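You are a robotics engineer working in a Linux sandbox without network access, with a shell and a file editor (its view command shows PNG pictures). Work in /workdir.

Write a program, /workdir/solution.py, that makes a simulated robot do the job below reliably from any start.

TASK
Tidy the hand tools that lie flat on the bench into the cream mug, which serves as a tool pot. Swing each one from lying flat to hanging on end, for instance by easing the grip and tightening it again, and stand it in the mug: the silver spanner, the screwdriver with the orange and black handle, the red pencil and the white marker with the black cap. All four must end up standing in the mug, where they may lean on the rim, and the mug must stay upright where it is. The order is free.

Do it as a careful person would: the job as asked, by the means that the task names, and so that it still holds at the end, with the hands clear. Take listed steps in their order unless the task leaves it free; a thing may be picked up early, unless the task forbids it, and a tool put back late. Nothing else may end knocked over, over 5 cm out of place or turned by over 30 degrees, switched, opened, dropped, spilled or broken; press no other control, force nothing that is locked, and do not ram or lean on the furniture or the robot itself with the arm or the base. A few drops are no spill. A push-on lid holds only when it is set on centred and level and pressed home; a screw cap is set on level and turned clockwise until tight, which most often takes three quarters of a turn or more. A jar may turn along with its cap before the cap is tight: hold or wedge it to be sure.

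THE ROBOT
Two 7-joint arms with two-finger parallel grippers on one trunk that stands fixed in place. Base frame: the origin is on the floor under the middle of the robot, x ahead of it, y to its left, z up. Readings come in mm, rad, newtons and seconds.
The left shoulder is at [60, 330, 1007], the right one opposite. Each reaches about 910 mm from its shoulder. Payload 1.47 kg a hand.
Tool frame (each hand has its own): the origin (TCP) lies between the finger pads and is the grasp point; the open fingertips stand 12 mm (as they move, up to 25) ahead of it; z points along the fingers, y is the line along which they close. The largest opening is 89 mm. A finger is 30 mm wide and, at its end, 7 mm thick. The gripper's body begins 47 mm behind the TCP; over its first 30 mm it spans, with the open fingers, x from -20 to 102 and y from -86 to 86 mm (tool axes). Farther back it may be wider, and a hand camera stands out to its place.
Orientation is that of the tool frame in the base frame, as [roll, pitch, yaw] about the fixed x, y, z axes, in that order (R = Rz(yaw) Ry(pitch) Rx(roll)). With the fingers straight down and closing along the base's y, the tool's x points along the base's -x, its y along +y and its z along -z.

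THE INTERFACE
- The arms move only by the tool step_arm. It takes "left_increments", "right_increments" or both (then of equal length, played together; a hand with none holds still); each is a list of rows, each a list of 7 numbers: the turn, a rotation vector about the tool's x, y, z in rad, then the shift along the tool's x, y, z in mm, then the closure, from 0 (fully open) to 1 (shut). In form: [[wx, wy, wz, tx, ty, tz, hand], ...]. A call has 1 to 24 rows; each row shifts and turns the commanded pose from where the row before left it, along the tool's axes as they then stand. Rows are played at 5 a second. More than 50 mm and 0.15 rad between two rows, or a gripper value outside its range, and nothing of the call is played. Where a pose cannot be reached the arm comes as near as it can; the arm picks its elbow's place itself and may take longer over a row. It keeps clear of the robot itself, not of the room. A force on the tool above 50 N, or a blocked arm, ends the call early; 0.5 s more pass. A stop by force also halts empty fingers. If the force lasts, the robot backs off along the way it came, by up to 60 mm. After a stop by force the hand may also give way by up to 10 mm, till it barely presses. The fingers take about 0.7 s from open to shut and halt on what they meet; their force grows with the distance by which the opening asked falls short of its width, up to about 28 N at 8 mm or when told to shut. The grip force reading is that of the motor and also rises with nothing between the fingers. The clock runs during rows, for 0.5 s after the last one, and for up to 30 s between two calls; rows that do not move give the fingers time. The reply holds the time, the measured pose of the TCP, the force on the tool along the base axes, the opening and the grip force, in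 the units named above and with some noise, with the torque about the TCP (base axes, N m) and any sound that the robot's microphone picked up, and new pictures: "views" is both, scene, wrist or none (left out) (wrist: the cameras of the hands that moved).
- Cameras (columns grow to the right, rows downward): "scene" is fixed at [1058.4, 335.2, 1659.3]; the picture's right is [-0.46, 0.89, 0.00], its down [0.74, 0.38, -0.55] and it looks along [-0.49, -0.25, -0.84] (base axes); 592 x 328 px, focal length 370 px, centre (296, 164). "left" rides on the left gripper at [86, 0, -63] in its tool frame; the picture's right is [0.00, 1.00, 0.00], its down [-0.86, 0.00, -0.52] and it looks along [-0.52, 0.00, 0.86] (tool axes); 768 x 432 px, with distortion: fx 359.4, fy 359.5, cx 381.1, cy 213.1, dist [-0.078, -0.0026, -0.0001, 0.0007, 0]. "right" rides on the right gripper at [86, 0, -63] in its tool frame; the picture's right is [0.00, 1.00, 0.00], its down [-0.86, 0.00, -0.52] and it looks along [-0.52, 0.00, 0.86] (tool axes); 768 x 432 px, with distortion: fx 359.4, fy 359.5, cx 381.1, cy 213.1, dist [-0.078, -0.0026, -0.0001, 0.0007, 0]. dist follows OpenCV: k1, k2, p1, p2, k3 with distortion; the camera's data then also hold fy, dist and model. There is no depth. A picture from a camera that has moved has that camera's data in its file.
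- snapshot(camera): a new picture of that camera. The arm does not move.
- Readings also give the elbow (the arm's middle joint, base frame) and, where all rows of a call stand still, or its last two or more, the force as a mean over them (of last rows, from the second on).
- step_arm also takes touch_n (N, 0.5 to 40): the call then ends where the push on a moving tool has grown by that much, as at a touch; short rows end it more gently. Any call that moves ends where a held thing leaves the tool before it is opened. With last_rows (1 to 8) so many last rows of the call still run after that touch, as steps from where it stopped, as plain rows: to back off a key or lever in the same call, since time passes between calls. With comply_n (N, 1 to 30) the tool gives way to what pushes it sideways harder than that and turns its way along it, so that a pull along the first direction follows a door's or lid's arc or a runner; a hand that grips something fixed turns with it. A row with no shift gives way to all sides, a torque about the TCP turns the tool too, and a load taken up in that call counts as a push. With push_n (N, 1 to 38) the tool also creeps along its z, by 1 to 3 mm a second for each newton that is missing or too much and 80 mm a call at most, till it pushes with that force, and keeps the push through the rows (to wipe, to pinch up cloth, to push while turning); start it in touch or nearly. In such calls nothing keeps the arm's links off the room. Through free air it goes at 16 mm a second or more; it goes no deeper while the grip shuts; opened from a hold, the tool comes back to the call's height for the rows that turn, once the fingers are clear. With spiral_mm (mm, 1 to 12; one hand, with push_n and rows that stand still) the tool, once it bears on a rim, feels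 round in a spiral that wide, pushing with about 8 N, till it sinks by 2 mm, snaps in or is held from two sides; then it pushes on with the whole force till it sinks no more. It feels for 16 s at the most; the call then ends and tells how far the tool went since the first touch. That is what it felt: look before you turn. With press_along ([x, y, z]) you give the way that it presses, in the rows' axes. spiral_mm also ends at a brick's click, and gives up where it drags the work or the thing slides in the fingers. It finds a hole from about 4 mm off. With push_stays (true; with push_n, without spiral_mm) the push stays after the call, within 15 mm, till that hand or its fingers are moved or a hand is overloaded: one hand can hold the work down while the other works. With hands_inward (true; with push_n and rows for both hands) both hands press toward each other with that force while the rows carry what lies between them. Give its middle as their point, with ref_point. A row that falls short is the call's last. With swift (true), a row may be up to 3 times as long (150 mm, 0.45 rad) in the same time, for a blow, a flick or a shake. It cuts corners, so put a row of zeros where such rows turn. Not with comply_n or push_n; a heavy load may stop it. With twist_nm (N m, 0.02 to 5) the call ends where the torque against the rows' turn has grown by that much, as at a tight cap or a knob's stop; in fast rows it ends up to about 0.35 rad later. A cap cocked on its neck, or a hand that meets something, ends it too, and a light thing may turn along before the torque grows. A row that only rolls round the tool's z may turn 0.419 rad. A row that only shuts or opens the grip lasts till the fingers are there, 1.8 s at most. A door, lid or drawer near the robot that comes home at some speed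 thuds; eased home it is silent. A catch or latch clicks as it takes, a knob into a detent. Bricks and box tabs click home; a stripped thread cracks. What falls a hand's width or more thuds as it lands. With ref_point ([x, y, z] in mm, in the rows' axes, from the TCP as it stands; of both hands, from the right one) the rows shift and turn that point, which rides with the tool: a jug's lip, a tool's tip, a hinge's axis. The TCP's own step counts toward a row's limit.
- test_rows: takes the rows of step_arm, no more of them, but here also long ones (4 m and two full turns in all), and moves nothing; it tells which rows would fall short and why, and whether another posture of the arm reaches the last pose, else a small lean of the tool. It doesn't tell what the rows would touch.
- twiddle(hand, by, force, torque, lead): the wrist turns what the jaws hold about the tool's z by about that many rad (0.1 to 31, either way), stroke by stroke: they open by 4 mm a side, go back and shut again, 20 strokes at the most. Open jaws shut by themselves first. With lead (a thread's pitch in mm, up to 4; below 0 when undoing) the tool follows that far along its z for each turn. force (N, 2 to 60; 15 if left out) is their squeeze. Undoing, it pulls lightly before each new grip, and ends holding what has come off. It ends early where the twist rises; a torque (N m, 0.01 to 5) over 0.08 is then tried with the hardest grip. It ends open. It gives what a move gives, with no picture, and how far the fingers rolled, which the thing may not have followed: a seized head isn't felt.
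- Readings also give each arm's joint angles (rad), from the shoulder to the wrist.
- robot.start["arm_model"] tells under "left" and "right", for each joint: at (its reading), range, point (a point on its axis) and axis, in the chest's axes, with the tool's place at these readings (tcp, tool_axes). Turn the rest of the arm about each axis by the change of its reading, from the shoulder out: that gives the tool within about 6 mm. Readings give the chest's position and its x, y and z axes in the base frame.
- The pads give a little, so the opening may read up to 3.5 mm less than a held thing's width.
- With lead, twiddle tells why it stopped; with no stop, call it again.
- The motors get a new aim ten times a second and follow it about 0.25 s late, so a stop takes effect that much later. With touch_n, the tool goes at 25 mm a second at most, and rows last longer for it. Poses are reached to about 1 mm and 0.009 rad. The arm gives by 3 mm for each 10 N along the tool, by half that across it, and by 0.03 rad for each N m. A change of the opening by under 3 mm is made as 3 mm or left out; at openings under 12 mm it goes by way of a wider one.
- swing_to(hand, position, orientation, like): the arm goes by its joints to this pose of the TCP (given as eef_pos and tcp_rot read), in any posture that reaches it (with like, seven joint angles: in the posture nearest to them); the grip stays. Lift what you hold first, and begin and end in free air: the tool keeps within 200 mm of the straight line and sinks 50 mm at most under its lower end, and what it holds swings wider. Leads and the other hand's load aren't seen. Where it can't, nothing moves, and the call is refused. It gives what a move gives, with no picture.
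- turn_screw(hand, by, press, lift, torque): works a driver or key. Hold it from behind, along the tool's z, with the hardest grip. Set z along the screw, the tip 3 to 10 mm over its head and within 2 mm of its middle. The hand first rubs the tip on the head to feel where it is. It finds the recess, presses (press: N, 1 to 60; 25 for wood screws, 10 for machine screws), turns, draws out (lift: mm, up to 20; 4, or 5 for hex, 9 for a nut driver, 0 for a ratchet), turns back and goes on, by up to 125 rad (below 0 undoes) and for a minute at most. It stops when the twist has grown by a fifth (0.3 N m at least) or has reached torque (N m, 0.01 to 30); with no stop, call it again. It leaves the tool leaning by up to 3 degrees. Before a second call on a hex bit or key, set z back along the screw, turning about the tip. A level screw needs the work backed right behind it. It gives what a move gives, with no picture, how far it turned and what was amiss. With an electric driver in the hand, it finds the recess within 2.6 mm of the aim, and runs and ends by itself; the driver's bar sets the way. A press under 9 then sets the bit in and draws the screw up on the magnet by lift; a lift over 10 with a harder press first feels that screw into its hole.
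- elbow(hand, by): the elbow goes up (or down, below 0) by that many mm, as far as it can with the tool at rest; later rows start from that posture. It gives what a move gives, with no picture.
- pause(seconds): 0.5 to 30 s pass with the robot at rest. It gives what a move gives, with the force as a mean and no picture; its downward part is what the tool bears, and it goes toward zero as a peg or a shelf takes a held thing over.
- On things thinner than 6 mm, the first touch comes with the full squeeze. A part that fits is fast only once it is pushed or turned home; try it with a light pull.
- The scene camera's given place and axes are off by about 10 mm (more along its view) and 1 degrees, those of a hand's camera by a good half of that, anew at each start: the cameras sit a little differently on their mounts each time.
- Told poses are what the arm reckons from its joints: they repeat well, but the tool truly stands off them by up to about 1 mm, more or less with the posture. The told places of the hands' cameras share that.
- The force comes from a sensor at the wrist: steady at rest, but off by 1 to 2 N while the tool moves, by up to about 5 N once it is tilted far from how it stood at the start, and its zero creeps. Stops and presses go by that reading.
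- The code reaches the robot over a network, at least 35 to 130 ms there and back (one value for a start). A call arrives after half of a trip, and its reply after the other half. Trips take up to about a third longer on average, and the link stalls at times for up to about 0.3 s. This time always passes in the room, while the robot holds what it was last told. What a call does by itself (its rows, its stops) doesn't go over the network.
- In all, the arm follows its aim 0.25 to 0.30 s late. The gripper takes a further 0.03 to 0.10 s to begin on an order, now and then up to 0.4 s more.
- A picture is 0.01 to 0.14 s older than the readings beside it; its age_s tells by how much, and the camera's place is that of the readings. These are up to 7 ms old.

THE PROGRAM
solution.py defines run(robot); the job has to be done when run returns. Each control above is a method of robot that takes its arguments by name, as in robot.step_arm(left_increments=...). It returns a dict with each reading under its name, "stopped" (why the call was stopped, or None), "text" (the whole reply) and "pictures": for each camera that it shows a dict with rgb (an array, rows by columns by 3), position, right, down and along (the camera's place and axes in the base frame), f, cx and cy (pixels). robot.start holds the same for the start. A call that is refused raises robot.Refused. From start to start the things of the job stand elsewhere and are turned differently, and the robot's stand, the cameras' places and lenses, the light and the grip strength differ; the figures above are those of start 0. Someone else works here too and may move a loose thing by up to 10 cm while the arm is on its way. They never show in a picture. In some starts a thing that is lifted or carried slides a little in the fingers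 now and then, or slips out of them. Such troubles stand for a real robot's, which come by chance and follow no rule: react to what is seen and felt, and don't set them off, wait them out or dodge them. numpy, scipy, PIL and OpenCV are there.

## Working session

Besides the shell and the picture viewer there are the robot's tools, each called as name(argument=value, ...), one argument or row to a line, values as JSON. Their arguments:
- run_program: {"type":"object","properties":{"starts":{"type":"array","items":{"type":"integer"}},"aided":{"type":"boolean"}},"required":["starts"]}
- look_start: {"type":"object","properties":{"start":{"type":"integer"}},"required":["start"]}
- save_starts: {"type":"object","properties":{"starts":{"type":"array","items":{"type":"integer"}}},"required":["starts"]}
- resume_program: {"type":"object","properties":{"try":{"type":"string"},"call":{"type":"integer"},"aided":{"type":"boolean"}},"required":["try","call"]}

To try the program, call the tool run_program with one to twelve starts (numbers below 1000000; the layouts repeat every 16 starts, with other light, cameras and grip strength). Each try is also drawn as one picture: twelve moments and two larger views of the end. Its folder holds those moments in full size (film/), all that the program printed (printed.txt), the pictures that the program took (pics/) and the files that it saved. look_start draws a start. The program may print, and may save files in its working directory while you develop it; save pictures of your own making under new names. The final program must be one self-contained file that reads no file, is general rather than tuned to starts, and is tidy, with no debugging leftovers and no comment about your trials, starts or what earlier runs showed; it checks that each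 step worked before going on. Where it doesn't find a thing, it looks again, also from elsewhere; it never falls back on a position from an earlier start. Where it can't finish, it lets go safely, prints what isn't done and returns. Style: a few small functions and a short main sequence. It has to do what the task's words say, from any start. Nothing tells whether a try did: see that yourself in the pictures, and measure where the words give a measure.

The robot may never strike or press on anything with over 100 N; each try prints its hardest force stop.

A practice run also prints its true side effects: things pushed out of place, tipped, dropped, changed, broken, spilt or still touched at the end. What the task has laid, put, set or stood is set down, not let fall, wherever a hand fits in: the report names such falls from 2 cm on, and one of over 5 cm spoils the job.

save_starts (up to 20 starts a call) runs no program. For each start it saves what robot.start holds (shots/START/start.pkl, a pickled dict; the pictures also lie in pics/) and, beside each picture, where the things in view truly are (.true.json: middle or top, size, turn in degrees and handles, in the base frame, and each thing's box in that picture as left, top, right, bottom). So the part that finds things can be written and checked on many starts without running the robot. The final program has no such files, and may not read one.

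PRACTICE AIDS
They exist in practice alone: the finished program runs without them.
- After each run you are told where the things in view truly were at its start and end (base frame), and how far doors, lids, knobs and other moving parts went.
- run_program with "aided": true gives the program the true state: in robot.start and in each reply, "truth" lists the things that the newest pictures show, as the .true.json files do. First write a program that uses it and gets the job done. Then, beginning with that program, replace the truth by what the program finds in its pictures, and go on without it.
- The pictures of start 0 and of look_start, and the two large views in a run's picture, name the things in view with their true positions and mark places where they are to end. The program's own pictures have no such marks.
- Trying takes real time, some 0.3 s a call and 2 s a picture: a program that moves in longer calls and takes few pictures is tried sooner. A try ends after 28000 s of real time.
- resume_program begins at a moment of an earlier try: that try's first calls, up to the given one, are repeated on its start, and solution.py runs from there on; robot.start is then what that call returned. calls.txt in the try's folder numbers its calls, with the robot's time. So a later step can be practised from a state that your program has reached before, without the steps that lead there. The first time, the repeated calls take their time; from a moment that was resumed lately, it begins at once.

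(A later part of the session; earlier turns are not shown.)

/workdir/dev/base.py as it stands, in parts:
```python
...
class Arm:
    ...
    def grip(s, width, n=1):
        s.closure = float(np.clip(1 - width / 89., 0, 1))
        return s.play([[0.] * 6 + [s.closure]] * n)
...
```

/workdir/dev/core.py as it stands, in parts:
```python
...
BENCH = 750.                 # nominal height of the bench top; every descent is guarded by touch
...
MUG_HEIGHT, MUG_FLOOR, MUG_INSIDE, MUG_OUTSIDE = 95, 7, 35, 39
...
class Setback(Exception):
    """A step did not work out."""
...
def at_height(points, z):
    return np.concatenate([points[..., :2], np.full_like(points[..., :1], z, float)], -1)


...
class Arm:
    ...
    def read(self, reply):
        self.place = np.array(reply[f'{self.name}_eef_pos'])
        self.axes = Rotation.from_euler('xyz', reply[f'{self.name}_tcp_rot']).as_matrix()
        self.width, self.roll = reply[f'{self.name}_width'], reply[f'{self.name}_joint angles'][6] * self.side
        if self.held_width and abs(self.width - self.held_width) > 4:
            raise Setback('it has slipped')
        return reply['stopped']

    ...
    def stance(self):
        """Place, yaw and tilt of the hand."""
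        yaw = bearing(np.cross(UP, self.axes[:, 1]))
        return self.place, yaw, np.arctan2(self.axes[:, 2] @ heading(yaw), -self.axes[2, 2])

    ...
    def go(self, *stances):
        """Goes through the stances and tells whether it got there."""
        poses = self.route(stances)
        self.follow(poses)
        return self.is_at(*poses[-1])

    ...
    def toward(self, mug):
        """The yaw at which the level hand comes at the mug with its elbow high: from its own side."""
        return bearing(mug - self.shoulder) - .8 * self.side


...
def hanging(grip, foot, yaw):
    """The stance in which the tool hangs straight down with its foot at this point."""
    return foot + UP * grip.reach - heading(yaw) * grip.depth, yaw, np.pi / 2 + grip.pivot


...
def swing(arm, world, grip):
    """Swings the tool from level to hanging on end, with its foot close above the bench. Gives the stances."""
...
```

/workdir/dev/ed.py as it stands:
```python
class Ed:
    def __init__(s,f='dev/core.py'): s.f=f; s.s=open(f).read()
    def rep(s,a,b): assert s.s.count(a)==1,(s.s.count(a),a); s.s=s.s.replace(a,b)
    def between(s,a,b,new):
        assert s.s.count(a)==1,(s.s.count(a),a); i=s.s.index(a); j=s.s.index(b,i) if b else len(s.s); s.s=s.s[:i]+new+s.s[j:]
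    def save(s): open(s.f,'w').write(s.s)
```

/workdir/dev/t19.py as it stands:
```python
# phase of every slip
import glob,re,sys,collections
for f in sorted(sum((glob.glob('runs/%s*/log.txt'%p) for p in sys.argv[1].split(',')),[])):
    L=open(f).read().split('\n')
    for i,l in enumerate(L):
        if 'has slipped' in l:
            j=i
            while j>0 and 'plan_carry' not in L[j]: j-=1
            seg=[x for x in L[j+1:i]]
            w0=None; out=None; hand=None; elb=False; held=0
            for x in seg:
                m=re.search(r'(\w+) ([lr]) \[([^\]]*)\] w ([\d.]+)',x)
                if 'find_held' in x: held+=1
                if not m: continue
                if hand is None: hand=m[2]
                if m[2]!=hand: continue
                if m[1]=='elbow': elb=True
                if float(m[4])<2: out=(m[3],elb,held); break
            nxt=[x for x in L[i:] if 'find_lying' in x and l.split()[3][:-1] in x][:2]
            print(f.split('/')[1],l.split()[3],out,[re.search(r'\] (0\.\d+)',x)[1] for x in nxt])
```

```bash
cd /workdir; for t in marker screwdriver pencil spanner; do echo -n "$t: "; grep -h "find_held $t" runs/01[25789]*/log.txt | awk '{for(i=1;i<=NF;i++) if($i=="reach") print $(i+1)}' | sort -n | awk '{a[NR]=$1} END{for(i=1;i<=6;i++) printf "%s ",a[i]; printf "... "; for(i=NR-11;i<=NR;i++) printf "%s ",a[i]; print ""}'; done
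python3 - <<'E'
import sys; sys.path.insert(0,'dev')
from ed import Ed
e=Ed()
e.rep('''    """Looks at the mug from three sides and notes which tools stand in it, and how."""
''','''    """Looks at the mug from three sides and notes which tools stand in it, and how.

    A tool that was felt to reach the bottom gets the leeway; one that was lost on the way must match all the better.
    """
''')
e.rep('''        if match > tool.sure - leeway:''','''        if match > tool.sure + (-leeway if tool in world.standing else .04):''')
e.rep('''def plan_slot(arm''','''def plan_swing(arm, world, grip):
    """Stances that swing the tool from level to hanging on end, with its foot close above the bench."""
    place, yaw, tilt = arm.stance()
    halfway = at_height(place, BENCH + 60 + .7 * (grip.reach + grip.depth)), yaw + .2 * arm.side, tilt + np.pi / 4
    return [halfway, hanging(grip, at_height(place, BENCH + 60), arm.toward(world.mug))]


def plan_slot(arm''')
e.between('def swing(arm','def straighten','''def swing(arm, world, grip):
    """Swings the tool on end by pitching the wrist, with the elbow high."""
    stances = plan_swing(arm, world, grip)
    arm.read(arm.robot.elbow(hand=arm.name, by=200))
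    if not arm.go(*stances):
        raise Setback('the wrist does not swing it on end')


''')
e.rep('''            if seen.reach < MUG_HEIGHT:
                raise Setback('it is held too low to reach the bottom of the mug')
''','''            if not MUG_HEIGHT < seen.reach < tool.outline.length + 3:
                raise Setback('it has slid too far in the fingers')
''')
e.rep('''        way_to_spot = swing(arm, world, grip)[::-1] + way_to_spot
''','''        way_to_spot = plan_swing(arm, world, replace(grip, reach=tool.outline.length))[::-1] + way_to_spot
        swing(arm, world, grip)
''')
e.save()
E
awk 'length>120' dev/core.py; cat dev/core.py dev/wrap.py > solution.py; sed -n 115,125p runs/019_start64/calls.txt | cut -c1-150
```

```text
marker: 113 113 113 113 114 114 ... 123 123 123 123 123 123 124 124 125 126 126 127 
screwdriver: 125 126 126 126 126 126 ... 151 151 151 152 193 193 194 195 197 199 220 221 
pencil: 121 122 123 126 126 126 ... 151 154 156 156 157 157 158 159 160 161 165 167 
spanner: 88 106 107 108 108 109 ... 129 129 129 129 129 130 130 130 130 131 132 134 
115 221.1 s elbow
116 224.6 s step_arm
117 228.7 s swing_to
118 228.8 s snapshot
119 230.6 s step_arm
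120 230.7 s snapshot
121 232.8 s step_arm
122 232.9 s snapshot
123 235.7 s step_arm
124 236.8 s step_arm
125 239.2 s step_arm
```

```bash
cd /workdir; grep -E "find_held screwdriver.*reach (19|2)" runs/01[25789]*/log.txt | cut -c1-170; for r in $(grep -lE "find_held screwdriver.*reach (19)" runs/01[25789]*/log.txt); do echo $r; n=$(grep -nE "find_held screwdriver.*reach 19" $r | head -1 | cut -d: -f1); sed -n "$((n-11)),$((n+9))p" $r | cut -c1-130 | grep -E '      '; done
```

```text
runs/017_start41/log.txt:136  242.9 find_held screwdriver [27, 28] 0.40 reach 193 pivot -15 depth -5 mid [677. -81. 902.] ax [ -1.  -6. 100.] err [-0.2 -4.3 -2.2] (0.6s)
runs/017_start41/log.txt:138  245.7 find_held screwdriver [27, 29] 0.48 reach 195 pivot -13 depth -2 mid [679. -43. 964.] ax [  0.   4. 100.] err [-0.1 -5.4 -4.6] (1.2s)
runs/017_start41/log.txt:140  248.7 find_held screwdriver [27, 30] 0.46 reach 199 pivot -14 depth -2 mid [700.  83. 958.] ax [  1.   1. 100.] err [ 0.1 -2.9 -6.6] (0.8s)
runs/017_start47/log.txt: 74  148.9 find_held screwdriver [16, 17] 0.48 reach 193 pivot -16 depth -2 mid [ 626. -205.  903.] ax [ -2.  -8. 100.] err [ 0.4  3.  -1. ] (0.7
runs/017_start47/log.txt: 76  151.1 find_held screwdriver [16, 18] 0.49 reach 194 pivot -16 depth -2 mid [ 627. -170.  967.] ax [ -0.  -0. 100.] err [ 0.9  2.1 -2.8] (0.7
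runs/017_start47/log.txt: 78  154.0 find_held screwdriver [16, 19] 0.46 reach 197 pivot -16 depth -1 mid [653. -50. 961.] ax [ -0.  -0. 100.] err [ 1.5  3.2 -5.9] (0.8s)
runs/019_start64/log.txt:120  230.6 find_held screwdriver [26, 27] 0.43 reach 221 pivot -10 depth 14 mid [655. -86. 875.] ax [  0.   3. 100.] err [ 1.3 -3.2 -2.7] (1.5s)
runs/019_start64/log.txt:122  232.8 find_held screwdriver [26, 28] 0.53 reach 220 pivot -11 depth 12 mid [654. -55. 970.] ax [ -1.  -1. 100.] err [ 0.8 -3.3 -0.4] (1.8s)
runs/017_start41/log.txt
126  224.9       step_ r [ 680 -163  821] w 19.6 q [ 0.3  0.8  0.   1.3 -0.3  1.1 -1.2] elb 1179 F [-0.  0.  0.]  
127  227.1       step_ r [ 679 -164  785] w 19.6 q [ 0.3  0.8  0.   1.4 -0.3  1.  -1.2] elb 1168 F [-1.  0.  0.]  
128  229.0       step_ r [ 679 -164  778] w 19.6 q [ 0.3  0.8  0.   1.4 -0.3  1.  -1.2] elb 1164 F [-0. -0.  1.] STOP stopped in r
129  230.0       step_ r [ 679 -164  778] w 6.0 q [ 0.3  0.8  0.   1.4 -0.3  1.  -1.2] elb 1164 F [-1.  0.  0.]  
130  232.3       step_ r [ 672 -202  820] w 6.0 q [ 0.2  0.7  0.1  1.5 -0.3  1.  -1.3] elb 1200 F [-0.  0. -1.]  
131  233.2       elbow r [ 672 -202  820] w 6.0 q [ 0.2  0.7  0.1  1.5 -0.3  1.  -1.3] elb 1200 F [ 0.  0. -1.]  
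132  236.7       step_ r [ 670 -211  940] w 5.5 q [-0.7  0.7  0.6  1.7  1.1  1.1 -2.2] elb 1197 F [-1.  1.  1.]  
133  240.9       swing l [ 499   52 1024] w 88.8 q [ 0.6 -0.2  0.1  2.5 -2.2  0.8  2.5] elb 1305 F [-0. -0. -1.]  
135  242.9       step_ r [677 -82 992] w 5.5 q [-0.5  0.7  0.8  1.7  1.2  0.9 -2.2] elb 1215 F [-1.  0. -0.]  
137  245.7       step_ r [ 679  -38 1057] w 5.5 q [-0.4  0.6  0.8  1.6  1.2  0.9 -1.9] elb 1235 F [-1. -0.  0.]  
139  248.7       step_ r [ 701   86 1055] w 5.5 q [-0.1  0.8  0.7  1.4  1.1  0.7 -1.8] elb 1192 F [-1.  0. -1.]  
141  254.2       step_ r [699  76 962] w 5.5 q [-0.2  0.9  0.8  1.4  1.2  0.6 -2.1] elb 1157 F [-1.  0. -0.]  
142  256.6       step_ r [700  76 949] w 5.5 q [-0.2  0.9  0.8  1.4  1.2  0.6 -2.1] elb 1152 F [-1.  1.  1.] STOP stopped in row 9
runs/017_start47/log.txt
 64  126.5       step_ r [ 623 -197  818] w 19.5 q [ 0.   0.7  0.3  1.5 -0.1  1.2  0.4] elb 1200 F [-0. -0.  1.]  
 65  128.5       step_ r [ 624 -197  785] w 19.5 q [ 0.   0.7  0.2  1.5 -0.1  1.1  0.4] elb 1188 F [-0. -0.  0.]  
 66  130.3       step_ r [ 625 -196  778] w 19.5 q [ 0.   0.8  0.2  1.5 -0.1  1.1  0.4] elb 1185 F [ 0. -1.  1.] STOP stopped in r
 67  131.3       step_ r [ 625 -196  778] w 6.0 q [ 0.   0.8  0.2  1.5 -0.1  1.1  0.4] elb 1185 F [ 0. -1.  0.]  
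 68  136.8       step_ r [ 625 -331  820] w 6.0 q [-0.3  0.5  0.4  1.8 -0.5  0.9 -1.2] elb 1236 F [ 0.  0. -1.]  
 69  138.0       elbow r [ 625 -332  820] w 6.0 q [-0.1  0.5  0.2  1.8 -0.4  0.9 -1.3] elb 1240 F [-0. -0. -1.]  
 70  142.2       step_ r [ 622 -340  940] w 5.7 q [-0.9  0.6  0.6  1.8  1.1  1.3 -2.3] elb 1223 F [-1.  0.  3.]  
 71  146.3       swing l [ 456  -39 1024] w 88.9 q [ 0.7 -0.1  0.2  2.4 -2.2  0.8  2.5] elb 1304 F [-0.  1.  0.]  
 73  148.9       step_ r [ 625 -210  993] w 5.7 q [-0.8  0.4  0.7  2.   1.3  1.1 -2.3] elb 1259 F [-1. -0. -1.]  
 75  151.1       step_ r [ 628 -168 1058] w 5.7 q [-0.7  0.2  0.7  2.   1.3  1.1 -2.1] elb 1281 F [-1.  0. -2.]  
 77  154.0       step_ r [ 653  -49 1056] w 5.7 q [-0.5  0.4  0.8  1.8  1.4  0.8 -2. ] elb 1264 F [-1. -0. -2.]  
 79  159.5       step_ r [649 -56 962] w 5.7 q [-0.5  0.6  0.8  1.9  1.5  0.8 -2.3] elb 1234 F [-1.  0. -1.]  
 80  161.7       step_ r [649 -55 951] w 5.7 q [-0.5  0.6  0.8  1.9  1.5  0.8 -2.4] elb 1229 F [-1.  0. -0.] STOP stopped in row 8
```

run_program(
  starts=[64,69,70,71,72,74,75,76,77,78,79,80],
  aided=true,
)

```text
start 64: the program ran to its end; ended at 477 s after 255 calls; force stops 0; side effects: none; picture: runs/020_start64/film.png
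truly, at the start (base frame, mm): spanner middle [638.0, 392.0, 754.0], turned -88.0 degrees; mug middle [688.0, 95.0, 797.0], turned 77.0 degrees; cross screwdriver middle [612.0, -47.0, 765.0], turned -16.0 degrees; pencil middle [747.0, 392.0, 754.0], turned -89.0 degrees; whiteboard marker middle [677.0, -176.0, 759.0], turned -90.0 degrees; black marker cap middle [620.0, -176.0, 759.0], turned -90.0 degrees
truly, at the end (base frame, mm): spanner middle [674.0, 109.0, 843.0], turned -70.0 degrees; mug middle [688.0, 95.0, 797.0], turned 77.0 degrees; cross screwdriver middle [678.0, 62.0, 858.0], turned -106.0 degrees; pencil middle [661.0, 60.0, 836.0], turned -88.0 degrees; whiteboard marker middle [702.0, 87.0, 834.0], turned 36.0 degrees
truly, parts that move: home key slides from 0 (shut) to 2 (open) mm: -0 at the start, -0 to -0 on the way, -0 at the end; shutter key slides from 0 (shut) to 2 (open) mm: -0 at the start, -0 to -0 on the way, -0 at the end; tilt down key slides from 0 (shut) to 2 (open) mm: -0 at the start, -0 to -0 on the way, -0 at the end; tilt up key slides from 0 (shut) to 2 (open) mm: -0 at the start, -0 to -0 on the way, -0 at the end; elbow down key slides from 0 (shut) to 2 (open) mm: -0 at the start, -0 to -0 on the way, -0 at the end; parts scale tare button slides from 0 (shut) to 2 (open) mm: -0 at the start, -0 to -0 on the way, -0 at the end; tight bore of the green idler wheel slides from 0 (shut) to 5 (open) mm: 0 at the start, 0 to 0 on the way, 0 at the end; lens focus ring turns from 0 (shut) to 120 (open) degrees: 0 at the start, 0 to 0 on the way, 0 at the end
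screwdriver: the fingers do not hold it
screwdriver: it has slipped
spanner: it has slipped
All four tools stand in the mug.

start 69: the program ran to its end; ended at 449 s after 247 calls; force stops 0; side effects: none; picture: runs/020_start69/film.png
truly, at the start (base frame, mm): spanner middle [531.0, 200.0, 754.0], turned -100.0 degrees; mug middle [699.0, 43.0, 797.0], turned 96.0 degrees; cross screwdriver middle [641.0, -196.0, 765.0], turned 163.0 degrees; pencil middle [674.0, 230.0, 754.0], turned 59.0 degrees; whiteboard marker middle [677.0, -276.0, 759.0], turned -90.0 degrees; black marker cap middle [620.0, -276.0, 759.0], turned -90.0 degrees
truly, at the end (base frame, mm): spanner middle [691.0, 56.0, 843.0], turned -80.0 degrees; mug middle [699.0, 43.0, 797.0], turned 96.0 degrees; cross screwdriver middle [694.0, 10.0, 858.0], turned -101.0 degrees; pencil middle [676.0, 7.0, 837.0], turned -88.0 degrees; whiteboard marker middle [717.0, 33.0, 834.0], turned 34.0 degrees
truly, parts that move: home key slides from 0 (shut) to 2 (open) mm: -0 at the start, -0 to -0 on the way, -0 at the end; tilt down key slides from 0 (shut) to 2 (open) mm: -0 at the start, -0 to -0 on the way, -0 at the end; shutter key slides from 0 (shut) to 2 (open) mm: -0 at the start, -0 to -0 on the way, -0 at the end; elbow down key slides from 0 (shut) to 2 (open) mm: -0 at the start, -0 to -0 on the way, -0 at the end; tilt up key slides from 0 (shut) to 2 (open) mm: -0 at the start, -0 to -0 on the way, -0 at the end; lift down key slides from 0 (shut) to 2 (open) mm: -0 at the start, -0 to -0 on the way, -0 at the end; elbow up key slides from 0 (shut) to 2 (open) mm: -0 at the start, -0 to -0 on the way, -0 at the end; parts scale tare button slides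 from 0 (shut) to 2 (open) mm: -0 at the start, -0 to -0 on the way, -0 at the end
pencil: the fingers do not hold it
spanner: the fingers do not hold it
spanner: it has slipped
All four tools stand in the mug.

start 70: the program ran to its end; ended at 505 s after 270 calls; force stops 0; side effects: none; picture: runs/020_start70/film.png
truly, at the start (base frame, mm): spanner middle [480.0, 260.0, 754.0], turned -98.0 degrees; mug middle [627.0, 141.0, 797.0], turned -16.0 degrees; cross screwdriver middle [516.0, -100.0, 765.0], turned -138.0 degrees; pencil middle [648.0, 279.0, 754.0], turned -153.0 degrees; whiteboard marker middle [627.0, -226.0, 759.0], turned -90.0 degrees; black marker cap middle [570.0, -225.0, 759.0], turned -90.0 degrees
truly, at the end (base frame, mm): spanner middle [605.0, 177.0, 844.0], turned -68.0 degrees; mug middle [627.0, 141.0, 797.0], turned -16.0 degrees; cross screwdriver middle [609.0, 130.0, 858.0], turned -93.0 degrees; pencil middle [592.0, 128.0, 832.0], turned 92.0 degrees; whiteboard marker middle [629.0, 156.0, 834.0], turned 43.0 degrees; black marker cap middle [628.0, 157.0, 777.0], turned 43.0 degrees
truly, parts that move: home key slides from 0 (shut) to 2 (open) mm: -0 at the start, -0 to -0 on the way, -0 at the end; shutter key slides from 0 (shut) to 2 (open) mm: -0 at the start, -0 to -0 on the way, -0 at the end; tilt down key slides from 0 (shut) to 2 (open) mm: -0 at the start, -0 to -0 on the way, -0 at the end; tilt up key slides from 0 (shut) to 2 (open) mm: -0 at the start, -0 to -0 on the way, -0 at the end; lift down key slides from 0 (shut) to 2 (open) mm: -0 at the start, -0 to -0 on the way, -0 at the end; elbow down key slides from 0 (shut) to 2 (open) mm: -0 at the start, -0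 to -0 on the way, -0 at the end; elbow up key slides from 0 (shut) to 2 (open) mm: -0 at the start, -0 to -0 on the way, -0 at the end; parts scale tare button slides from 0 (shut) to 2 (open) mm: -0 at the start, -0 to -0 on the way, -0 at the end
screwdriver: the fingers do not hold it
screwdriver: it has slipped
pencil: it has slipped
All four tools stand in the mug.

start 71: the program ran to its end; ended at 303 s after 165 calls; force stops 0; side effects: none; picture: runs/020_start71/film.png
truly, at the start (base frame, mm): spanner middle [580.0, 155.0, 754.0], turned 82.0 degrees; mug middle [710.0, -84.0, 797.0], turned 14.0 degrees; cross screwdriver middle [602.0, -279.0, 765.0], turned 82.0 degrees; pencil middle [718.0, 229.0, 754.0], turned 173.0 degrees; whiteboard marker middle [727.0, -276.0, 759.0], turned -90.0 degrees; black marker cap middle [670.0, -276.0, 759.0], turned -90.0 degrees
truly, at the end (base frame, mm): spanner middle [685.0, -56.0, 844.0], turned -85.0 degrees; mug middle [710.0, -84.0, 797.0], turned 14.0 degrees; cross screwdriver middle [691.0, -103.0, 858.0], turned -113.0 degrees; pencil middle [675.0, -110.0, 835.0], turned -78.0 degrees; whiteboard marker middle [712.0, -75.0, 813.0], turned 110.0 degrees
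truly, parts that move: home key slides from 0 (shut) to 2 (open) mm: -0 at the start, -0 to -0 on the way, -0 at the end; tilt down key slides from 0 (shut) to 2 (open) mm: -0 at the start, -0 to -0 on the way, -0 at the end; shutter key slides from 0 (shut) to 2 (open) mm: -0 at the start, -0 to -0 on the way, -0 at the end; elbow down key slides from 0 (shut) to 2 (open) mm: -0 at the start, -0 to -0 on the way, -0 at the end; tilt up key slides from 0 (shut) to 2 (open) mm: -0 at the start, -0 to -0 on the way, -0 at the end; lift down key slides from 0 (shut) to 2 (open) mm: -0 at the start, -0 to -0 on the way, -0 at the end; elbow up key slides from 0 (shut) to 2 (open) mm: -0 at the start, -0 to -0 on the way, -0 at the end; pan right key slides from 0 (shut) to 2 (open) mm: -0 at the start, -0 to -0 on the way, -0 at the end
All four tools stand in the mug.

start 72: the program ran to its end; ended at 947 s after 533 calls; force stops 0; side effects: none; picture: runs/020_start72/film.png
truly, at the start (base frame, mm): spanner middle [638.0, 290.0, 754.0], turned -82.0 degrees; mug middle [688.0, 15.0, 797.0], turned -21.0 degrees; cross screwdriver middle [550.0, -294.0, 765.0], turned 88.0 degrees; pencil middle [752.0, 264.0, 754.0], turned -64.0 degrees; whiteboard marker middle [677.0, -276.0, 759.0], turned -90.0 degrees
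truly, at the end (base frame, mm): spanner middle [666.0, 55.0, 841.0], turned -77.0 degrees; mug middle [682.0, 21.0, 797.0], turned -9.0 degrees; cross screwdriver middle [638.0, -190.0, 851.0], turned 87.0 degrees; pencil middle [638.0, 21.0, 834.0], turned 22.0 degrees; whiteboard marker middle [653.0, 34.0, 828.0], turned 45.0 degrees
truly, parts that move: home key slides from 0 (shut) to 2 (open) mm: -0 at the start, -0 to -0 on the way, -0 at the end; tilt down key slides from 0 (shut) to 2 (open) mm: -0 at the start, -0 to -0 on the way, -0 at the end; shutter key slides from 0 (shut) to 2 (open) mm: -0 at the start, -0 to -0 on the way, -0 at the end; elbow down key slides from 0 (shut) to 2 (open) mm: -0 at the start, -0 to -0 on the way, -0 at the end; tilt up key slides from 0 (shut) to 2 (open) mm: -0 at the start, -0 to -0 on the way, -0 at the end; lift down key slides from 0 (shut) to 2 (open) mm: -0 at the start, -0 to -0 on the way, -0 at the end; elbow up key slides from 0 (shut) to 2 (open) mm: -0 at the start, -0 to -0 on the way, -0 at the end; parts scale tare button slides from 0 (shut) to 2 (open) mm: -0 at the start, -0 to -0 on the way, -0 at the end
screwdriver: it has slipped
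screwdriver: it has slipped
screwdriver: it is first moved to where the hand has room
screwdriver: it does not go down in the mug
screwdriver: it has slipped
Not seen standing in the mug: screwdriver.

start 74: the program ran to its end; ended at 416 s after 221 calls; force stops 0; side effects: none; picture: runs/020_start74/film.png
truly, at the start (base frame, mm): spanner middle [521.0, 305.0, 754.0], turned -98.0 degrees; mug middle [628.0, 187.0, 797.0], turned 161.0 degrees; cross screwdriver middle [480.0, -96.0, 765.0], turned -104.0 degrees; pencil middle [687.0, 407.0, 754.0], turned 34.0 degrees; whiteboard marker middle [627.0, -176.0, 759.0], turned -90.0 degrees; black marker cap middle [570.0, -176.0, 759.0], turned -90.0 degrees
truly, at the end (base frame, mm): spanner middle [625.0, 206.0, 844.0], turned -85.0 degrees; mug middle [628.0, 187.0, 797.0], turned 160.0 degrees; cross screwdriver middle [645.0, 206.0, 851.0], turned 90.0 degrees; pencil middle [628.0, 159.0, 835.0], turned -86.0 degrees; whiteboard marker middle [670.0, 188.0, 835.0], turned 68.0 degrees
truly, parts that move: home key slides from 0 (shut) to 2 (open) mm: -0 at the start, -0 to -0 on the way, -0 at the end; shutter key slides from 0 (shut) to 2 (open) mm: -0 at the start, -0 to -0 on the way, -0 at the end; tilt down key slides from 0 (shut) to 2 (open) mm: -0 at the start, -0 to -0 on the way, -0 at the end; tilt up key slides from 0 (shut) to 2 (open) mm: -0 at the start, -0 to -0 on the way, -0 at the end; elbow down key slides from 0 (shut) to 2 (open) mm: -0 at the start, -0 to -0 on the way, -0 at the end; lens focus ring turns from 0 (shut) to 120 (open) degrees: 0 at the start, 0 to 0 on the way, 0 at the end; camera head turns from 0 (shut) to 40 (open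) degrees: 0 at the start, 0 to 0 on the way, 0 at the end; parts scale tare button slides from 0 (shut) to 2 (open) mm: -0 at the start, -0 to -0 on the way, -0 at the end
screwdriver: the fingers do not hold it
spanner: it has slipped
All four tools stand in the mug.

start 75: the program ran to its end; ended at 321 s after 165 calls; force stops 0; side effects: none; picture: runs/020_start75/film.png
truly, at the start (base frame, mm): spanner middle [576.0, 313.0, 754.0], turned 104.0 degrees; mug middle [640.0, 39.0, 797.0], turned -114.0 degrees; cross screwdriver middle [493.0, -148.0, 765.0], turned 87.0 degrees; pencil middle [620.0, 176.0, 754.0], turned -15.0 degrees; whiteboard marker middle [627.0, -276.0, 759.0], turned -90.0 degrees; black marker cap middle [570.0, -276.0, 759.0], turned -90.0 degrees
truly, at the end (base frame, mm): spanner middle [644.0, 88.0, 843.0], turned -80.0 degrees; mug middle [640.0, 39.0, 797.0], turned -114.0 degrees; cross screwdriver middle [634.0, 43.0, 858.0], turned -104.0 degrees; pencil middle [617.0, 50.0, 837.0], turned 73.0 degrees; whiteboard marker middle [665.0, 60.0, 834.0], turned 37.0 degrees
truly, parts that move: home key slides from 0 (shut) to 2 (open) mm: -0 at the start, -0 to -0 on the way, -0 at the end; tilt down key slides from 0 (shut) to 2 (open) mm: -0 at the start, -0 to -0 on the way, -0 at the end; shutter key slides from 0 (shut) to 2 (open) mm: -0 at the start, -0 to -0 on the way, -0 at the end; elbow down key slides from 0 (shut) to 2 (open) mm: -0 at the start, -0 to -0 on the way, -0 at the end; tilt up key slides from 0 (shut) to 2 (open) mm: -0 at the start, -0 to -0 on the way, -0 at the end; elbow up key slides from 0 (shut) to 2 (open) mm: -0 at the start, -0 to -0 on the way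, -0 at the end; lift down key slides from 0 (shut) to 2 (open) mm: -0 at the start, -0 to -0 on the way, -0 at the end; lift up key slides from 0 (shut) to 2 (open) mm: -0 at the start, -0 to -0 on the way, -0 at the end
All four tools stand in the mug.

start 76: the program ran to its end; ended at 673 s after 391 calls; force stops 0; side effects: spanner on the floor; picture: runs/020_start76/film.png
truly, at the start (base frame, mm): spanner middle [487.0, 394.0, 754.0], turned 102.0 degrees; mug middle [618.0, 51.0, 797.0], turned 14.0 degrees; cross screwdriver middle [540.0, -150.0, 765.0], turned -90.0 degrees; pencil middle [664.0, 419.0, 754.0], turned 108.0 degrees; whiteboard marker middle [627.0, -176.0, 759.0], turned -90.0 degrees; black marker cap middle [570.0, -175.0, 759.0], turned -90.0 degrees
truly, at the end (base frame, mm): spanner middle [352.0, 371.0, 4.0], turned 22.0 degrees; mug middle [618.0, 51.0, 797.0], turned 14.0 degrees; cross screwdriver middle [594.0, 30.0, 858.0], turned -99.0 degrees; pencil middle [572.0, 37.0, 841.0], turned -119.0 degrees; whiteboard marker middle [621.0, 55.0, 834.0], turned 40.0 degrees
truly, parts that move: home key slides from 0 (shut) to 2 (open) mm: -0 at the start, -0 to -0 on the way, -0 at the end; shutter key slides from 0 (shut) to 2 (open) mm: -0 at the start, -0 to -0 on the way, -0 at the end; tilt down key slides from 0 (shut) to 2 (open) mm: -0 at the start, -0 to -0 on the way, -0 at the end; tilt up key slides from 0 (shut) to 2 (open) mm: -0 at the start, -0 to -0 on the way, -0 at the end; elbow down key slides from 0 (shut) to 2 (open) mm: -0 at the start, -0 to -0 on the way, -0 at the end; lens focus ring turns from 0 (shut) to 120 (open) degrees: 0 at the start, 0 to 0 on the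 way, 0 at the end; camera head turns from 0 (shut) to 40 (open) degrees: 0 at the start, 0 to 0 on the way, 0 at the end; parts scale tare button slides from 0 (shut) to 2 (open) mm: -0 at the start, -0 to -0 on the way, -0 at the end
screwdriver: a finger came down on something
pencil: it has slipped
spanner: it has slipped
spanner: it has slipped
Not seen standing in the mug: spanner.

start 77: the program ran to its end; ended at 498 s after 269 calls; force stops 0; side effects: none; picture: runs/020_start77/film.png
truly, at the start (base frame, mm): spanner middle [565.0, 400.0, 754.0], turned -92.0 degrees; mug middle [617.0, 123.0, 797.0], turned -59.0 degrees; cross screwdriver middle [540.0, -200.0, 765.0], turned -90.0 degrees; pencil middle [674.0, 296.0, 754.0], turned 58.0 degrees; whiteboard marker middle [627.0, -226.0, 759.0], turned -90.0 degrees
truly, at the end (base frame, mm): spanner middle [605.0, 169.0, 841.0], turned -67.0 degrees; mug middle [617.0, 123.0, 797.0], turned -59.0 degrees; cross screwdriver middle [594.0, 114.0, 858.0], turned -97.0 degrees; pencil middle [581.0, 136.0, 834.0], turned -127.0 degrees; whiteboard marker middle [625.0, 134.0, 834.0], turned 41.0 degrees; black marker cap middle [624.0, 135.0, 777.0], turned 41.0 degrees
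truly, parts that move: home key slides from 0 (shut) to 2 (open) mm: -0 at the start, -0 to -0 on the way, -0 at the end; shutter key slides from 0 (shut) to 2 (open) mm: -0 at the start, -0 to -0 on the way, -0 at the end; tilt down key slides from 0 (shut) to 2 (open) mm: -0 at the start, -0 to -0 on the way, -0 at the end; tilt up key slides from 0 (shut) to 2 (open) mm: -0 at the start, -0 to -0 on the way, -0 at the end; elbow down key slides from 0 (shut) to 2 (open) mm: -0 at the start, -0 to -0 on the way, -0 at the end; elbow up key slides from 0 (shut) to 2 (open) mm: -0 at the start, -0 to -0 on the way, -0 at the end; lens focus ring turns from 0 (shut) to 120 (open) degrees: 0 at the start, 0 to 0 on the way, 0 at the end; camera head turns from 0 (shut) to 40 (open) degrees: 0 at the start, 0 to 0 on the way, 0 at the end
All four tools stand in the mug.

start 78: the program ran to its end; ended at 333 s after 168 calls; force stops 0; side effects: none; picture: runs/020_start78/film.png
truly, at the start (base frame, mm): spanner middle [556.0, 321.0, 754.0], turned -76.0 degrees; mug middle [662.0, 52.0, 797.0], turned -80.0 degrees; cross screwdriver middle [590.0, -150.0, 765.0], turned -90.0 degrees; pencil middle [690.0, 430.0, 754.0], turned -131.0 degrees; whiteboard marker middle [677.0, -176.0, 759.0], turned -90.0 degrees
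truly, at the end (base frame, mm): spanner middle [651.0, 101.0, 842.0], turned -68.0 degrees; mug middle [662.0, 52.0, 797.0], turned -80.0 degrees; cross screwdriver middle [654.0, 53.0, 858.0], turned -96.0 degrees; pencil middle [637.0, 53.0, 834.0], turned 89.0 degrees; whiteboard marker middle [681.0, 79.0, 834.0], turned 26.0 degrees
truly, parts that move: home key slides from 0 (shut) to 2 (open) mm: -0 at the start, -0 to -0 on the way, -0 at the end; shutter key slides from 0 (shut) to 2 (open) mm: -0 at the start, -0 to -0 on the way, -0 at the end; tilt down key slides from 0 (shut) to 2 (open) mm: -0 at the start, -0 to -0 on the way, -0 at the end; tilt up key slides from 0 (shut) to 2 (open) mm: -0 at the start, -0 to -0 on the way, -0 at the end; elbow down key slides from 0 (shut) to 2 (open) mm: -0 at the start, -0 to -0 on the way, -0 at the end; parts scale tare button slides from 0 (shut) to 2 (open) mm: -0 at the start, -0 to -0 on the way, -0 at the end; tight bore of the green idler wheel slides from 0 (shut) to 5 (open) mm: 0 at the start, 0 to 0 on the way, 0 at the end; lens focus ring turns from 0 (shut) to 120 (open) degrees: 0 at the start, 0 to 0 on the way, 0 at the end
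All four tools stand in the mug.

start 79: the program ran to its end; ended at 414 s after 213 calls; force stops 0; side effects: none; picture: runs/020_start79/film.png
truly, at the start (base frame, mm): spanner middle [603.0, 211.0, 754.0], turned 163.0 degrees; mug middle [647.0, -52.0, 797.0], turned -126.0 degrees; cross screwdriver middle [598.0, -194.0, 765.0], turned -6.0 degrees; pencil middle [773.0, 146.0, 754.0], turned 5.0 degrees; whiteboard marker middle [677.0, -276.0, 759.0], turned -90.0 degrees; tester switch middle [795.0, 686.0, 777.0], slid to 0.0 (shut 0.0, open 8.0)
truly, at the end (base frame, mm): spanner middle [651.0, -5.0, 843.0], turned -64.0 degrees; mug middle [647.0, -52.0, 797.0], turned -126.0 degrees; cross screwdriver middle [647.0, -48.0, 858.0], turned -105.0 degrees; pencil middle [629.0, -45.0, 836.0], turned 74.0 degrees; whiteboard marker middle [678.0, -41.0, 834.0], turned 51.0 degrees
truly, parts that move: tester switch slides from 0 (shut) to 8 (open) mm: 0 at the start, 0 to 0 on the way, 0 at the end; home key slides from 0 (shut) to 2 (open) mm: -0 at the start, -0 to -0 on the way, -0 at the end; tilt down key slides from 0 (shut) to 2 (open) mm: -0 at the start, -0 to -0 on the way, -0 at the end; shutter key slides from 0 (shut) to 2 (open) mm: -0 at the start, -0 to -0 on the way, -0 at the end; elbow down key slides from 0 (shut) to 2 (open) mm: -0 at the start, -0 to -0 on the way, -0 at the end; tilt up key slides from 0 (shut) to 2 (open) mm: -0 at the start, -0 to -0 on the way, -0 at the end; lift down key slides from 0 (shut) to 2 (open) mm: -0 at the start, -0 to -0 on the way, -0 at the end; elbow up key slides from 0 (shut) to 2 (open) mm: -0 at the start, -0 to -0 on the way, -0 at the end
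spanner: it does not go down in the mug
All four tools stand in the mug.

start 80: the program ran to its end; ended at 477 s after 260 calls; force stops 0; side effects: none; picture: runs/020_start80/film.png
truly, at the start (base frame, mm): spanner middle [638.0, 392.0, 754.0], turned -88.0 degrees; mug middle [688.0, 95.0, 797.0], turned 77.0 degrees; cross screwdriver middle [612.0, -47.0, 765.0], turned -16.0 degrees; pencil middle [747.0, 392.0, 754.0], turned -89.0 degrees; whiteboard marker middle [677.0, -176.0, 759.0], turned -90.0 degrees; black marker cap middle [620.0, -176.0, 759.0], turned -90.0 degrees
truly, at the end (base frame, mm): spanner middle [678.0, 108.0, 843.0], turned -71.0 degrees; mug middle [688.0, 95.0, 797.0], turned 77.0 degrees; cross screwdriver middle [678.0, 57.0, 858.0], turned -92.0 degrees; pencil middle [660.0, 63.0, 835.0], turned -96.0 degrees; whiteboard marker middle [705.0, 88.0, 834.0], turned 38.0 degrees
truly, parts that move: home key slides from 0 (shut) to 2 (open) mm: -0 at the start, -0 to -0 on the way, -0 at the end; shutter key slides from 0 (shut) to 2 (open) mm: -0 at the start, -0 to -0 on the way, -0 at the end; tilt down key slides from 0 (shut) to 2 (open) mm: -0 at the start, -0 to -0 on the way, -0 at the end; tilt up key slides from 0 (shut) to 2 (open) mm: -0 at the start, -0 to -0 on the way, -0 at the end; elbow down key slides from 0 (shut) to 2 (open) mm: -0 at the start, -0 to -0 on the way, -0 at the end; tight bore of the green idler wheel slides from 0 (shut) to 5 (open) mm: 0 at the start, 0 to 0 on the way, 0 at the end; parts scale tare button slides from 0 (shut) to 2 (open) mm: -0 at the start, -0 to -0 on the way, -0 at the end; lens focus ring turns from 0 (shut) to 120 (open)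 degrees: 0 at the start, 0 to 0 on the way, 0 at the end
screwdriver: it has slipped
spanner: it has slipped
spanner: the fingers do not hold it
All four tools stand in the mug.
```

```bash
cd /workdir; grep -v '      ' runs/020_start72/log.txt | cut -c1-170 | grep -E 'screwdriver|lower|plan_|SHORT|REFUSED' | grep -v 'find_lying screwdriver \[.*,.*0\.[012]' | sed -n 8,70p | sed 's/array//g'; python3 dev/t19.py 020
```

```text
 64  128.3 find_lying screwdriver [15] 0.76 mid [ 550. -298.  766.] ax [  6. 100.   0.] err [-0.2 -4.3  0.5] (0.4s)
 64  128.3 plan_grasp right (129, False, -0.2, False) [ 551.3 -270.3  775. ] yaw 86 (0.1s)
 69  136.5 plan_carry [([ 642., -269.,  820.]), ([ 642., -269.,  820.]), ([ 637., -273.,  820.]), ([ 637., -273.,  820.]), ([ 637., -273.,  820.]
 81  158.6 PRINT screwdriver: it has slipped
108  202.5 find_lying screwdriver [21, 22, 23, 24] 0.47 mid [716. -53. 766.] ax [74. 67.  0.] err [-4.7 -3.2  0.5] (1.3s)
108  202.5 plan_grasp right (143.85, True, 0, True) [686.  -80.9 775. ] yaw -137 (0.1s)
112  212.6 find_lying screwdriver [25] 0.54 mid [718. -50. 766.] ax [74. 67.  0.] err [-3.  -0.4  0.5] (0.3s)
112  212.6 plan_grasp right (143.85, True, 0, True) [687.6 -78.  775. ] yaw -137 (0.1s)
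116  220.0 plan_carry [([688., -78., 820.]), ([688., -78., 820.]), ([ 636., -255.,  820.]), ([ 636., -255.,  820.]), ([ 636., -255.,  820.])] (0.
126  239.1 PRINT screwdriver: it has slipped
153  280.3 find_lying screwdriver [30, 31, 32, 33] 0.41 mid [695. -25. 766.] ax [92. 38.  0.] err [-5.1 -3.1  7.5] (2.3s)
153  280.3 plan_grasp right (24.66, False, 0.45, True) [619.  -56.6 775. ] yaw 22 (0.1s)
157  287.6 find_lying screwdriver [34] 0.42 mid [696. -27. 766.] ax [91. 41.  0.] err [-3.9 -5.2  7.5] (0.7s)
157  287.6 plan_grasp right (24.66, False, 0.45, True) [621.2 -61.2 775. ] yaw 24 (0.1s)
161  294.4 plan_carry [([621., -61., 820.]), ([621., -61., 820.]), ([ 654., -373.,  820.]), ([ 654., -373.,  820.]), ([ 654., -373.,  820.])] (0.
168  307.6 PRINT screwdriver: it is first moved to where the hand has room
184  331.6 find_lying screwdriver [35, 36, 37, 38] 0.34 mid [ 640. -282.  766.] ax [-14.  99.   0.] err [-0.8  5.2  7.5] (1.3s)
184  331.6 plan_grasp right (129, False, -0.2, False) [ 636.4 -253.9  775. ] yaw 97 (0.1s)
188  339.3 find_lying screwdriver [39] 0.73 mid [ 640. -290.  766.] ax [-13.  99.   0.] err [-0.7 -3.4  7.5] (0.6s)
188  339.3 plan_grasp right (129, False, -0.2, False) [ 636.6 -262.5  775. ] yaw 97 (0.1s)
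192  346.0 plan_carry [([ 636., -262.,  820.]), ([ 636., -262.,  820.]), ([ 638., -270.,  820.]), ([ 638., -270.,  820.]), ([ 638., -270.,  820.]
199  358.2 find_held screwdriver [40, 41] 0.45 reach 130 pivot -9 depth 19 mid [ 643. -131.  966.] ax [  1.   5. 100.] err [ 0.2 -3.4 -2. ] (0.8s)
199  358.2 plan_slot [ -2. -12.   0.] swerve 0.0 (0.5s)
201  361.2 find_held screwdriver [40, 42] 0.41 reach 129 pivot -9 depth 20 mid [672.  24. 963.] ax [  1.   4. 100.] err [ 0.9 -2.8 -1.9] (0.9s)
202  364.4 lower False foot [ 1.   0.2 69.6] (2.8s)
203  365.4 plan_slot [-10.  -8.   0.] swerve 0.0 (0.4s)
205  366.6 find_held screwdriver [40, 43] 0.39 reach 128 pivot -8 depth 21 mid [664.  25. 965.] ax [  1.   5. 100.] err [ 0.9 -1.7 -0.9] (1.4s)
206  369.5 lower False foot [ 0.6  0.2 80.1] (2.9s)
207  370.3 plan_slot [-12.   2.   0.] swerve 0.0 (0.4s)
209  371.5 find_held screwdriver [40, 44] 0.40 reach 131 pivot -9 depth 19 mid [661.  37. 964.] ax [  1.   3. 100.] err [ 0.1 -3.  -3.3] (1.0s)
209  371.5 plan_slot [-12.   2.   0.] swerve 0.0 (0.6s)
211  373.5 find_held screwdriver [40, 45] 0.39 reach 128 pivot -9 depth 20 mid [657.  35. 965.] ax [  1.   5. 100.] err [ 0.9 -2.6 -0.9] (0.6s)
211  373.5 plan_slot [ -2. -12.   0.] swerve 0.0 (0.4s)
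213  375.6 find_held screwdriver [40, 46] 0.39 reach 127 pivot -9 depth 20 mid [664.  12. 965.] ax [  0.  -0. 100.] err [ 0.1 -2.1  0.4] (0.6s)
214  379.4 lower False foot [ 1.3  0.1 58.1] (3.9s)
215  380.4 plan_slot [-10.  -8.   0.] swerve 0.0 (0.4s)
217  381.6 find_held screwdriver [40, 47] 0.40 reach 132 pivot -9 depth 20 mid [657.  15. 961.] ax [  0.   0. 100.] err [ 0.8 -2.2 -4.3] (0.6s)
218  384.9 lower False foot [ 1.7  0.  67.4] (3.9s)
219  385.9 plan_slot [-12.   2.   0.] swerve 0.0 (0.4s)
221  387.2 find_held screwdriver [40, 48] 0.32 reach 129 pivot -9 depth 19 mid [654.  27. 963.] ax [  0.  -1. 100.] err [ 0.9 -2.2 -0.6] (0.6s)
222  389.5 lower False foot [ 1.2 -0.6 93.9] (2.9s)
230  403.5 PRINT screwdriver: it does not go down in the mug
246  430.5 plan_grasp right (129, False, -0.2, False) [ 638.1 -260.3  775. ] yaw 98 (0.1s)
250  438.2 find_lying screwdriver [53] 0.73 mid [ 642. -298.  766.] ax [-14.  99.   0.] err [ 0.1 -3.5  7.5] (0.5s)
250  438.2 plan_grasp right (129, False, -0.2, False) [ 638.1 -270.6  775. ] yaw 98 (0.1s)
254  444.6 plan_carry [([ 638., -270.,  820.]), ([ 638., -270.,  820.]), ([ 630., -269.,  820.]), ([ 630., -269.,  820.]), ([ 630., -269.,  820.]
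266  465.6 PRINT screwdriver: it has slipped
303  529.0 find_standing screwdriver [63, 64, 65] 0.13 mid [652.  12. 860.] ax [  4.   3. 100.] err [ 14.  201.8   8.6] (0.7s)
335  583.8 find_standing screwdriver [74, 75, 76] 0.15 mid [670.  45. 855.] ax [-12.  28.  95.] err [ 32.4 234.5   3.9] (0.7s)
367  639.9 find_standing screwdriver [85, 86, 87] 0.11 mid [656.   3. 860.] ax [ -1.  -4. 100.] err [ 18.3 192.8   8.7] (0.7s)
367  639.9 plan_grasp left (147, False, 0.0, False) [728.3 316.8 775. ] yaw 116 (0.0s)
371  649.2 plan_grasp left (147, False, 0.0, False) [726.8 315.8 775. ] yaw 116 (0.0s)
375  656.0 plan_carry [([727., 316., 890.]), ([727., 316., 890.]), ([669., 325., 890.]), ([669., 325., 890.]), ([669., 325., 820.])] (0.4s)
383  676.3 plan_slot [-26.  -2.   0.] swerve 0.3 (0.9s)
385  680.5 plan_slot [-26.  -2.   0.] swerve 0.3 (0.9s)
389  692.0 lower True foot [-0.4 -1.4 -6.5] (10.3s)
403  711.4 find_standing screwdriver [93, 94, 95] 0.11 mid [645.  19. 859.] ax [ -1.   9. 100.] err [  7.1 208.5   8.4] (0.7s)
403  711.4 plan_grasp left (126, False, 0.0, False) [633.9 329.2 775. ] yaw 97 (0.0s)
407  721.4 plan_grasp left (126, False, 0.0, False) [632.2 325.5 775. ] yaw 97 (0.0s)
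411  728.2 plan_carry [([633., 325., 820.]), ([633., 325., 820.]), ([630., 307., 820.]), ([630., 307., 820.]), ([630., 307., 820.])] (0.4s)
419  746.9 plan_slot [12. 22.  0.] swerve -0.3 (2.1s)
423  759.0 lower True foot [-0.7 -0.2  0.3] (8.1s)
437  777.4 find_standing screwdriver [100, 101, 102] 0.15 mid [669.  45. 857.] ax [-6. 22. 97.] err [ 30.8 234.6   6. ] (0.7s)
020_start64 screwdriver: (' 646 -202  926', True, 0) ['0.40', '0.52']
020_start64 spanner: ('655 360 821', False, 0) ['0.42', '0.68']
020_start69 spanner: ('668 307 820', False, 0) ['0.54', '0.69']
020_start70 screwdriver: (' 582  -27 1010', True, 0) ['0.26', '0.58']
020_start70 pencil: ('625 448 819', False, 0) ['0.66', '0.95']
020_start72 screwdriver: (' 640 -151  994', True, 0) ['0.20', '0.47']
020_start72 screwdriver: (' 677 -116  819', False, 0) ['0.20', '0.41']
020_start72 screwdriver: (' 632 -148  993', True, 0) ['0.20', '0.17']
020_start74 spanner: ('614 472 925', True, 0) ['0.52', '0.64']
020_start76 pencil: (' 566  225 1012', True, 1) ['0.73', '0.65']
020_start76 spanner: ('566 328 820', False, 0) ['0.45', '0.63']
020_start76 spanner: ('559 349 992', True, 0) ['0.12', '0.13']
020_start80 screwdriver: (' 642 -127  820', False, 0) ['0.37', '0.68']
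020_start80 spanner: ('654 362 821', False, 0) ['0.31', '0.58']
```

```bash
cd /workdir; n=$(grep -n 'plan_grasp left (126' runs/020_start76/log.txt | head -1 | cut -d: -f1); sed -n "$n,\$p" runs/020_start76/log.txt | cut -c1-150 | sed 's/array//g; s/q \[[^]]*\] elb [0-9]*//' | grep -vE 'step_ . \[.*\] w 88|swing' | head -60
```

```text
200  360.3 plan_grasp left (126, False, 0.0, False) [495.2 359.4 775. ] yaw -78 (0.2s)
201  363.6       step_ l [ 400  330 1100] w 25.7  F [ 1. -0. -0.]  
202  366.4       step_ l [ 495  359 1010] w 25.7  F [ 1. -0. -0.]  
203  368.0       step_ l [496 360 856] w 25.7  F [ 1. -0.  0.]  
204  368.0 find_lying spanner [45] 0.61 mid [487. 395. 754.] ax [ 20. -98.   0.] err [-0.5  1.5  0. ] (0.3s)
204  368.0 plan_grasp left (126, False, 0.0, False) [494.  358.2 775. ] yaw -78 (0.1s)
205  369.5       step_ l [494 358 819] w 25.7  F [ 1. -0.  0.]  
206  371.6       step_ l [493 358 785] w 25.7  F [ 1. -0.  0.]  
207  373.6       step_ l [495 359 775] w 25.7  F [ 1.  0. -0.] STOP stopped in row 7 (left hand): the f
208  374.8       step_ l [494 358 775] w 13.2  F [0. 0. 1.]  
209  376.3       step_ l [574 359 782] w 13.2  F [ 1. -0. -1.]  
209  376.3 plan_carry [([574., 359., 820.]), ([574., 359., 820.]), ([566., 328., 820.]), ([566., 328., 820.]), ([566., 328., 
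210  378.4       step_ l [566 328 820] w 0.0  F [ 1. -0. -0.] STOP stopped in row 8 (left hand): the he
211  379.2       step_ l [566 328 820] w 0.0  F [ 1. -0. -0.]  
212  380.5       step_ l [574 359 820] w 0.0  F [ 1. -0.  0.]  
213  381.3       step_ l [574 358 820] w 0.0  F [ 1. -0.  0.]  
214  382.1       step_ l [574 358 820] w 0.0  F [ 1. -0.  0.]  
215  383.7       step_ l [566 329 819] w 0.0  F [ 1. -0. -0.]  
216  385.6       step_ l [565 328 820] w 0.0  F [ 1. -0. -0.]  
217  386.5       step_ l [566 328 820] w 0.0  F [ 1.  0. -0.]  
218  387.7       step_ l [566 328 820] w 55.1  F [ 1.  0. -0.]  
218  387.7 PRINT spanner: it has slipped
219  389.9       step_ l [ 566  329 1070] w 55.1  F [ 1. -0. -1.]  
234  411.4 find_lying spanner [46, 47, 48, 49] 0.45 mid [566. 367. 754.] ax [   6. -100.    0.] err [0.7 1.8 0. ] (1.1s)
234  411.4 plan_grasp left (126, False, 0.0, False) [567.8 328.9 775. ] yaw -86 (0.1s)
235  414.0       step_ l [ 400  330 1100] w 25.7  F [ 1. -0. -0.]  
236  417.1       step_ l [ 569  328 1011] w 25.7  F [ 1. -0.  0.]  
237  418.8       step_ l [568 330 854] w 25.7  F [ 1. -0.  0.]  
238  418.8 find_lying spanner [50] 0.63 mid [564. 366. 754.] ax [   5. -100.    0.] err [-0.9  1.   0. ] (0.3s)
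238  418.8 plan_grasp left (126, False, 0.0, False) [566.2 328.  775. ] yaw -86 (0.1s)
239  420.2       step_ l [565 328 820] w 25.7  F [ 1. -0.  0.]  
240  422.2       step_ l [566 328 785] w 25.7  F [1. 0. 0.]  
241  424.3       step_ l [566 328 775] w 25.7  F [ 0. -0.  0.] STOP stopped in row 7 (left hand): the f
242  425.4       step_ l [566 328 775] w 13.2  F [ 0. -0.  0.]  
242  425.4 plan_carry [([566., 328., 820.]), ([566., 328., 820.]), ([566., 328., 820.]), ([566., 328., 820.]), ([566., 328., 
243  427.5       step_ l [566 329 820] w 13.2  F [ 0.  0. -1.]  
244  428.4       elbow l [566 329 820] w 13.2  F [ 0. -0. -1.]  
245  431.9       step_ l [560 349 936] w 13.2  F [ 0.  0. -1.]  
247  435.9 find_mug [51] 0.47 [600.2  48.4 750. ] err [-0.8  1.7] (0.1s)
248  437.6       step_ l [564 234 991] w 5.7  F [ 0.  1. -1.]  
249  438.4       step_ l [563 233 991] w 5.7  F [ 0.  0. -1.]  
250  440.1       step_ l [559 349 992] w 0.0  F [ 0.  0. -0.] STOP stopped in row 4 (left hand): the he
251  440.9       step_ l [560 348 986] w 0.0  F [ 0.  0. -0.]  
252  442.9       step_ l [565 329 948] w 0.0  F [0. 0. 0.]  
253  445.0       step_ l [566 329 820] w 0.0  F [ 0. -0.  0.]  
254  446.2       step_ l [566 329 820] w 55.1  F [ 0.  0. -0.]  
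254  446.2 PRINT spanner: it has slipped
255  448.4       step_ l [ 566  329 1070] w 55.1  F [ 1.  0. -0.]  
270  474.6 find_lying spanner [52, 53, 54, 55] 0.12 mid [865. 299. 754.] ax [-80.  60.   0.] err [512.5 -72.5 750. ] (2.3s)
281  492.1 find_lying spanner [56, 57, 58, 59] 0.13 mid [829. -15. 754.] ax [   0. -100.    0.] err [ 477.1 -386.   750. ] (1.2s)
292  510.7 find_lying spanner [60, 61, 62, 63] 0.12 mid [765. 101. 754.] ax [-44.  90.   0.] err [ 412.9 -270.5  750. ] (1.2s)
303  528.1 find_lying spanner [64, 65, 66, 67] 0.13 mid [832. -19. 754.] ax [   0. -100.    0.] err [ 479.5 -389.7  750. ] (1.2s)
314  546.4 find_lying spanner [68, 69, 70, 71] 0.14 mid [847. 311. 754.] ax [-79.  62.   0.] err [495.1 -59.8 750. ] (1.1s)
325  564.1 find_lying spanner [72, 73, 74, 75] 0.12 mid [692. 136. 754.] ax [-96. -29.   0.] err [ 340.2 -235.   750. ] (1.2s)
336  582.6 find_lying spanner [76, 77, 78, 79] 0.14 mid [864. 298. 754.] ax [-79.  61.   0.] err [511.7 -72.7 750. ] (1.1s)
347  600.2 find_lying spanner [80, 81, 82, 83] 0.12 mid [827. -17. 754.] ax [  -0. -100.    0.] err [ 475.1 -387.9  750. ] (1.2s)
358  618.5 find_lying spanner [84, 85, 86, 87] 0.12 mid [756. 116. 754.] ax [ 42. -91.   0.] err [ 404.5 -254.9  750. ] (1.2s)
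369  636.1 find_lying spanner [88, 89, 90, 91] 0.13 mid [832. -19. 754.] ax [   1. -100.    0.] err [ 479.8 -389.9  750. ] (1.2s)
380  655.1 find_lying spanner [92, 93, 94, 95] 0.16 mid [847. 310. 754.] ax [-79.  61.   0.] err [495.3 -60.6 750. ] (1.1s)
391  672.8 find_lying spanner [96, 97, 98, 99] 0.11 mid [826. -11. 754.] ax [   1. -100.    0.] err [ 474.1 -382.   750. ] (1.2s)
```

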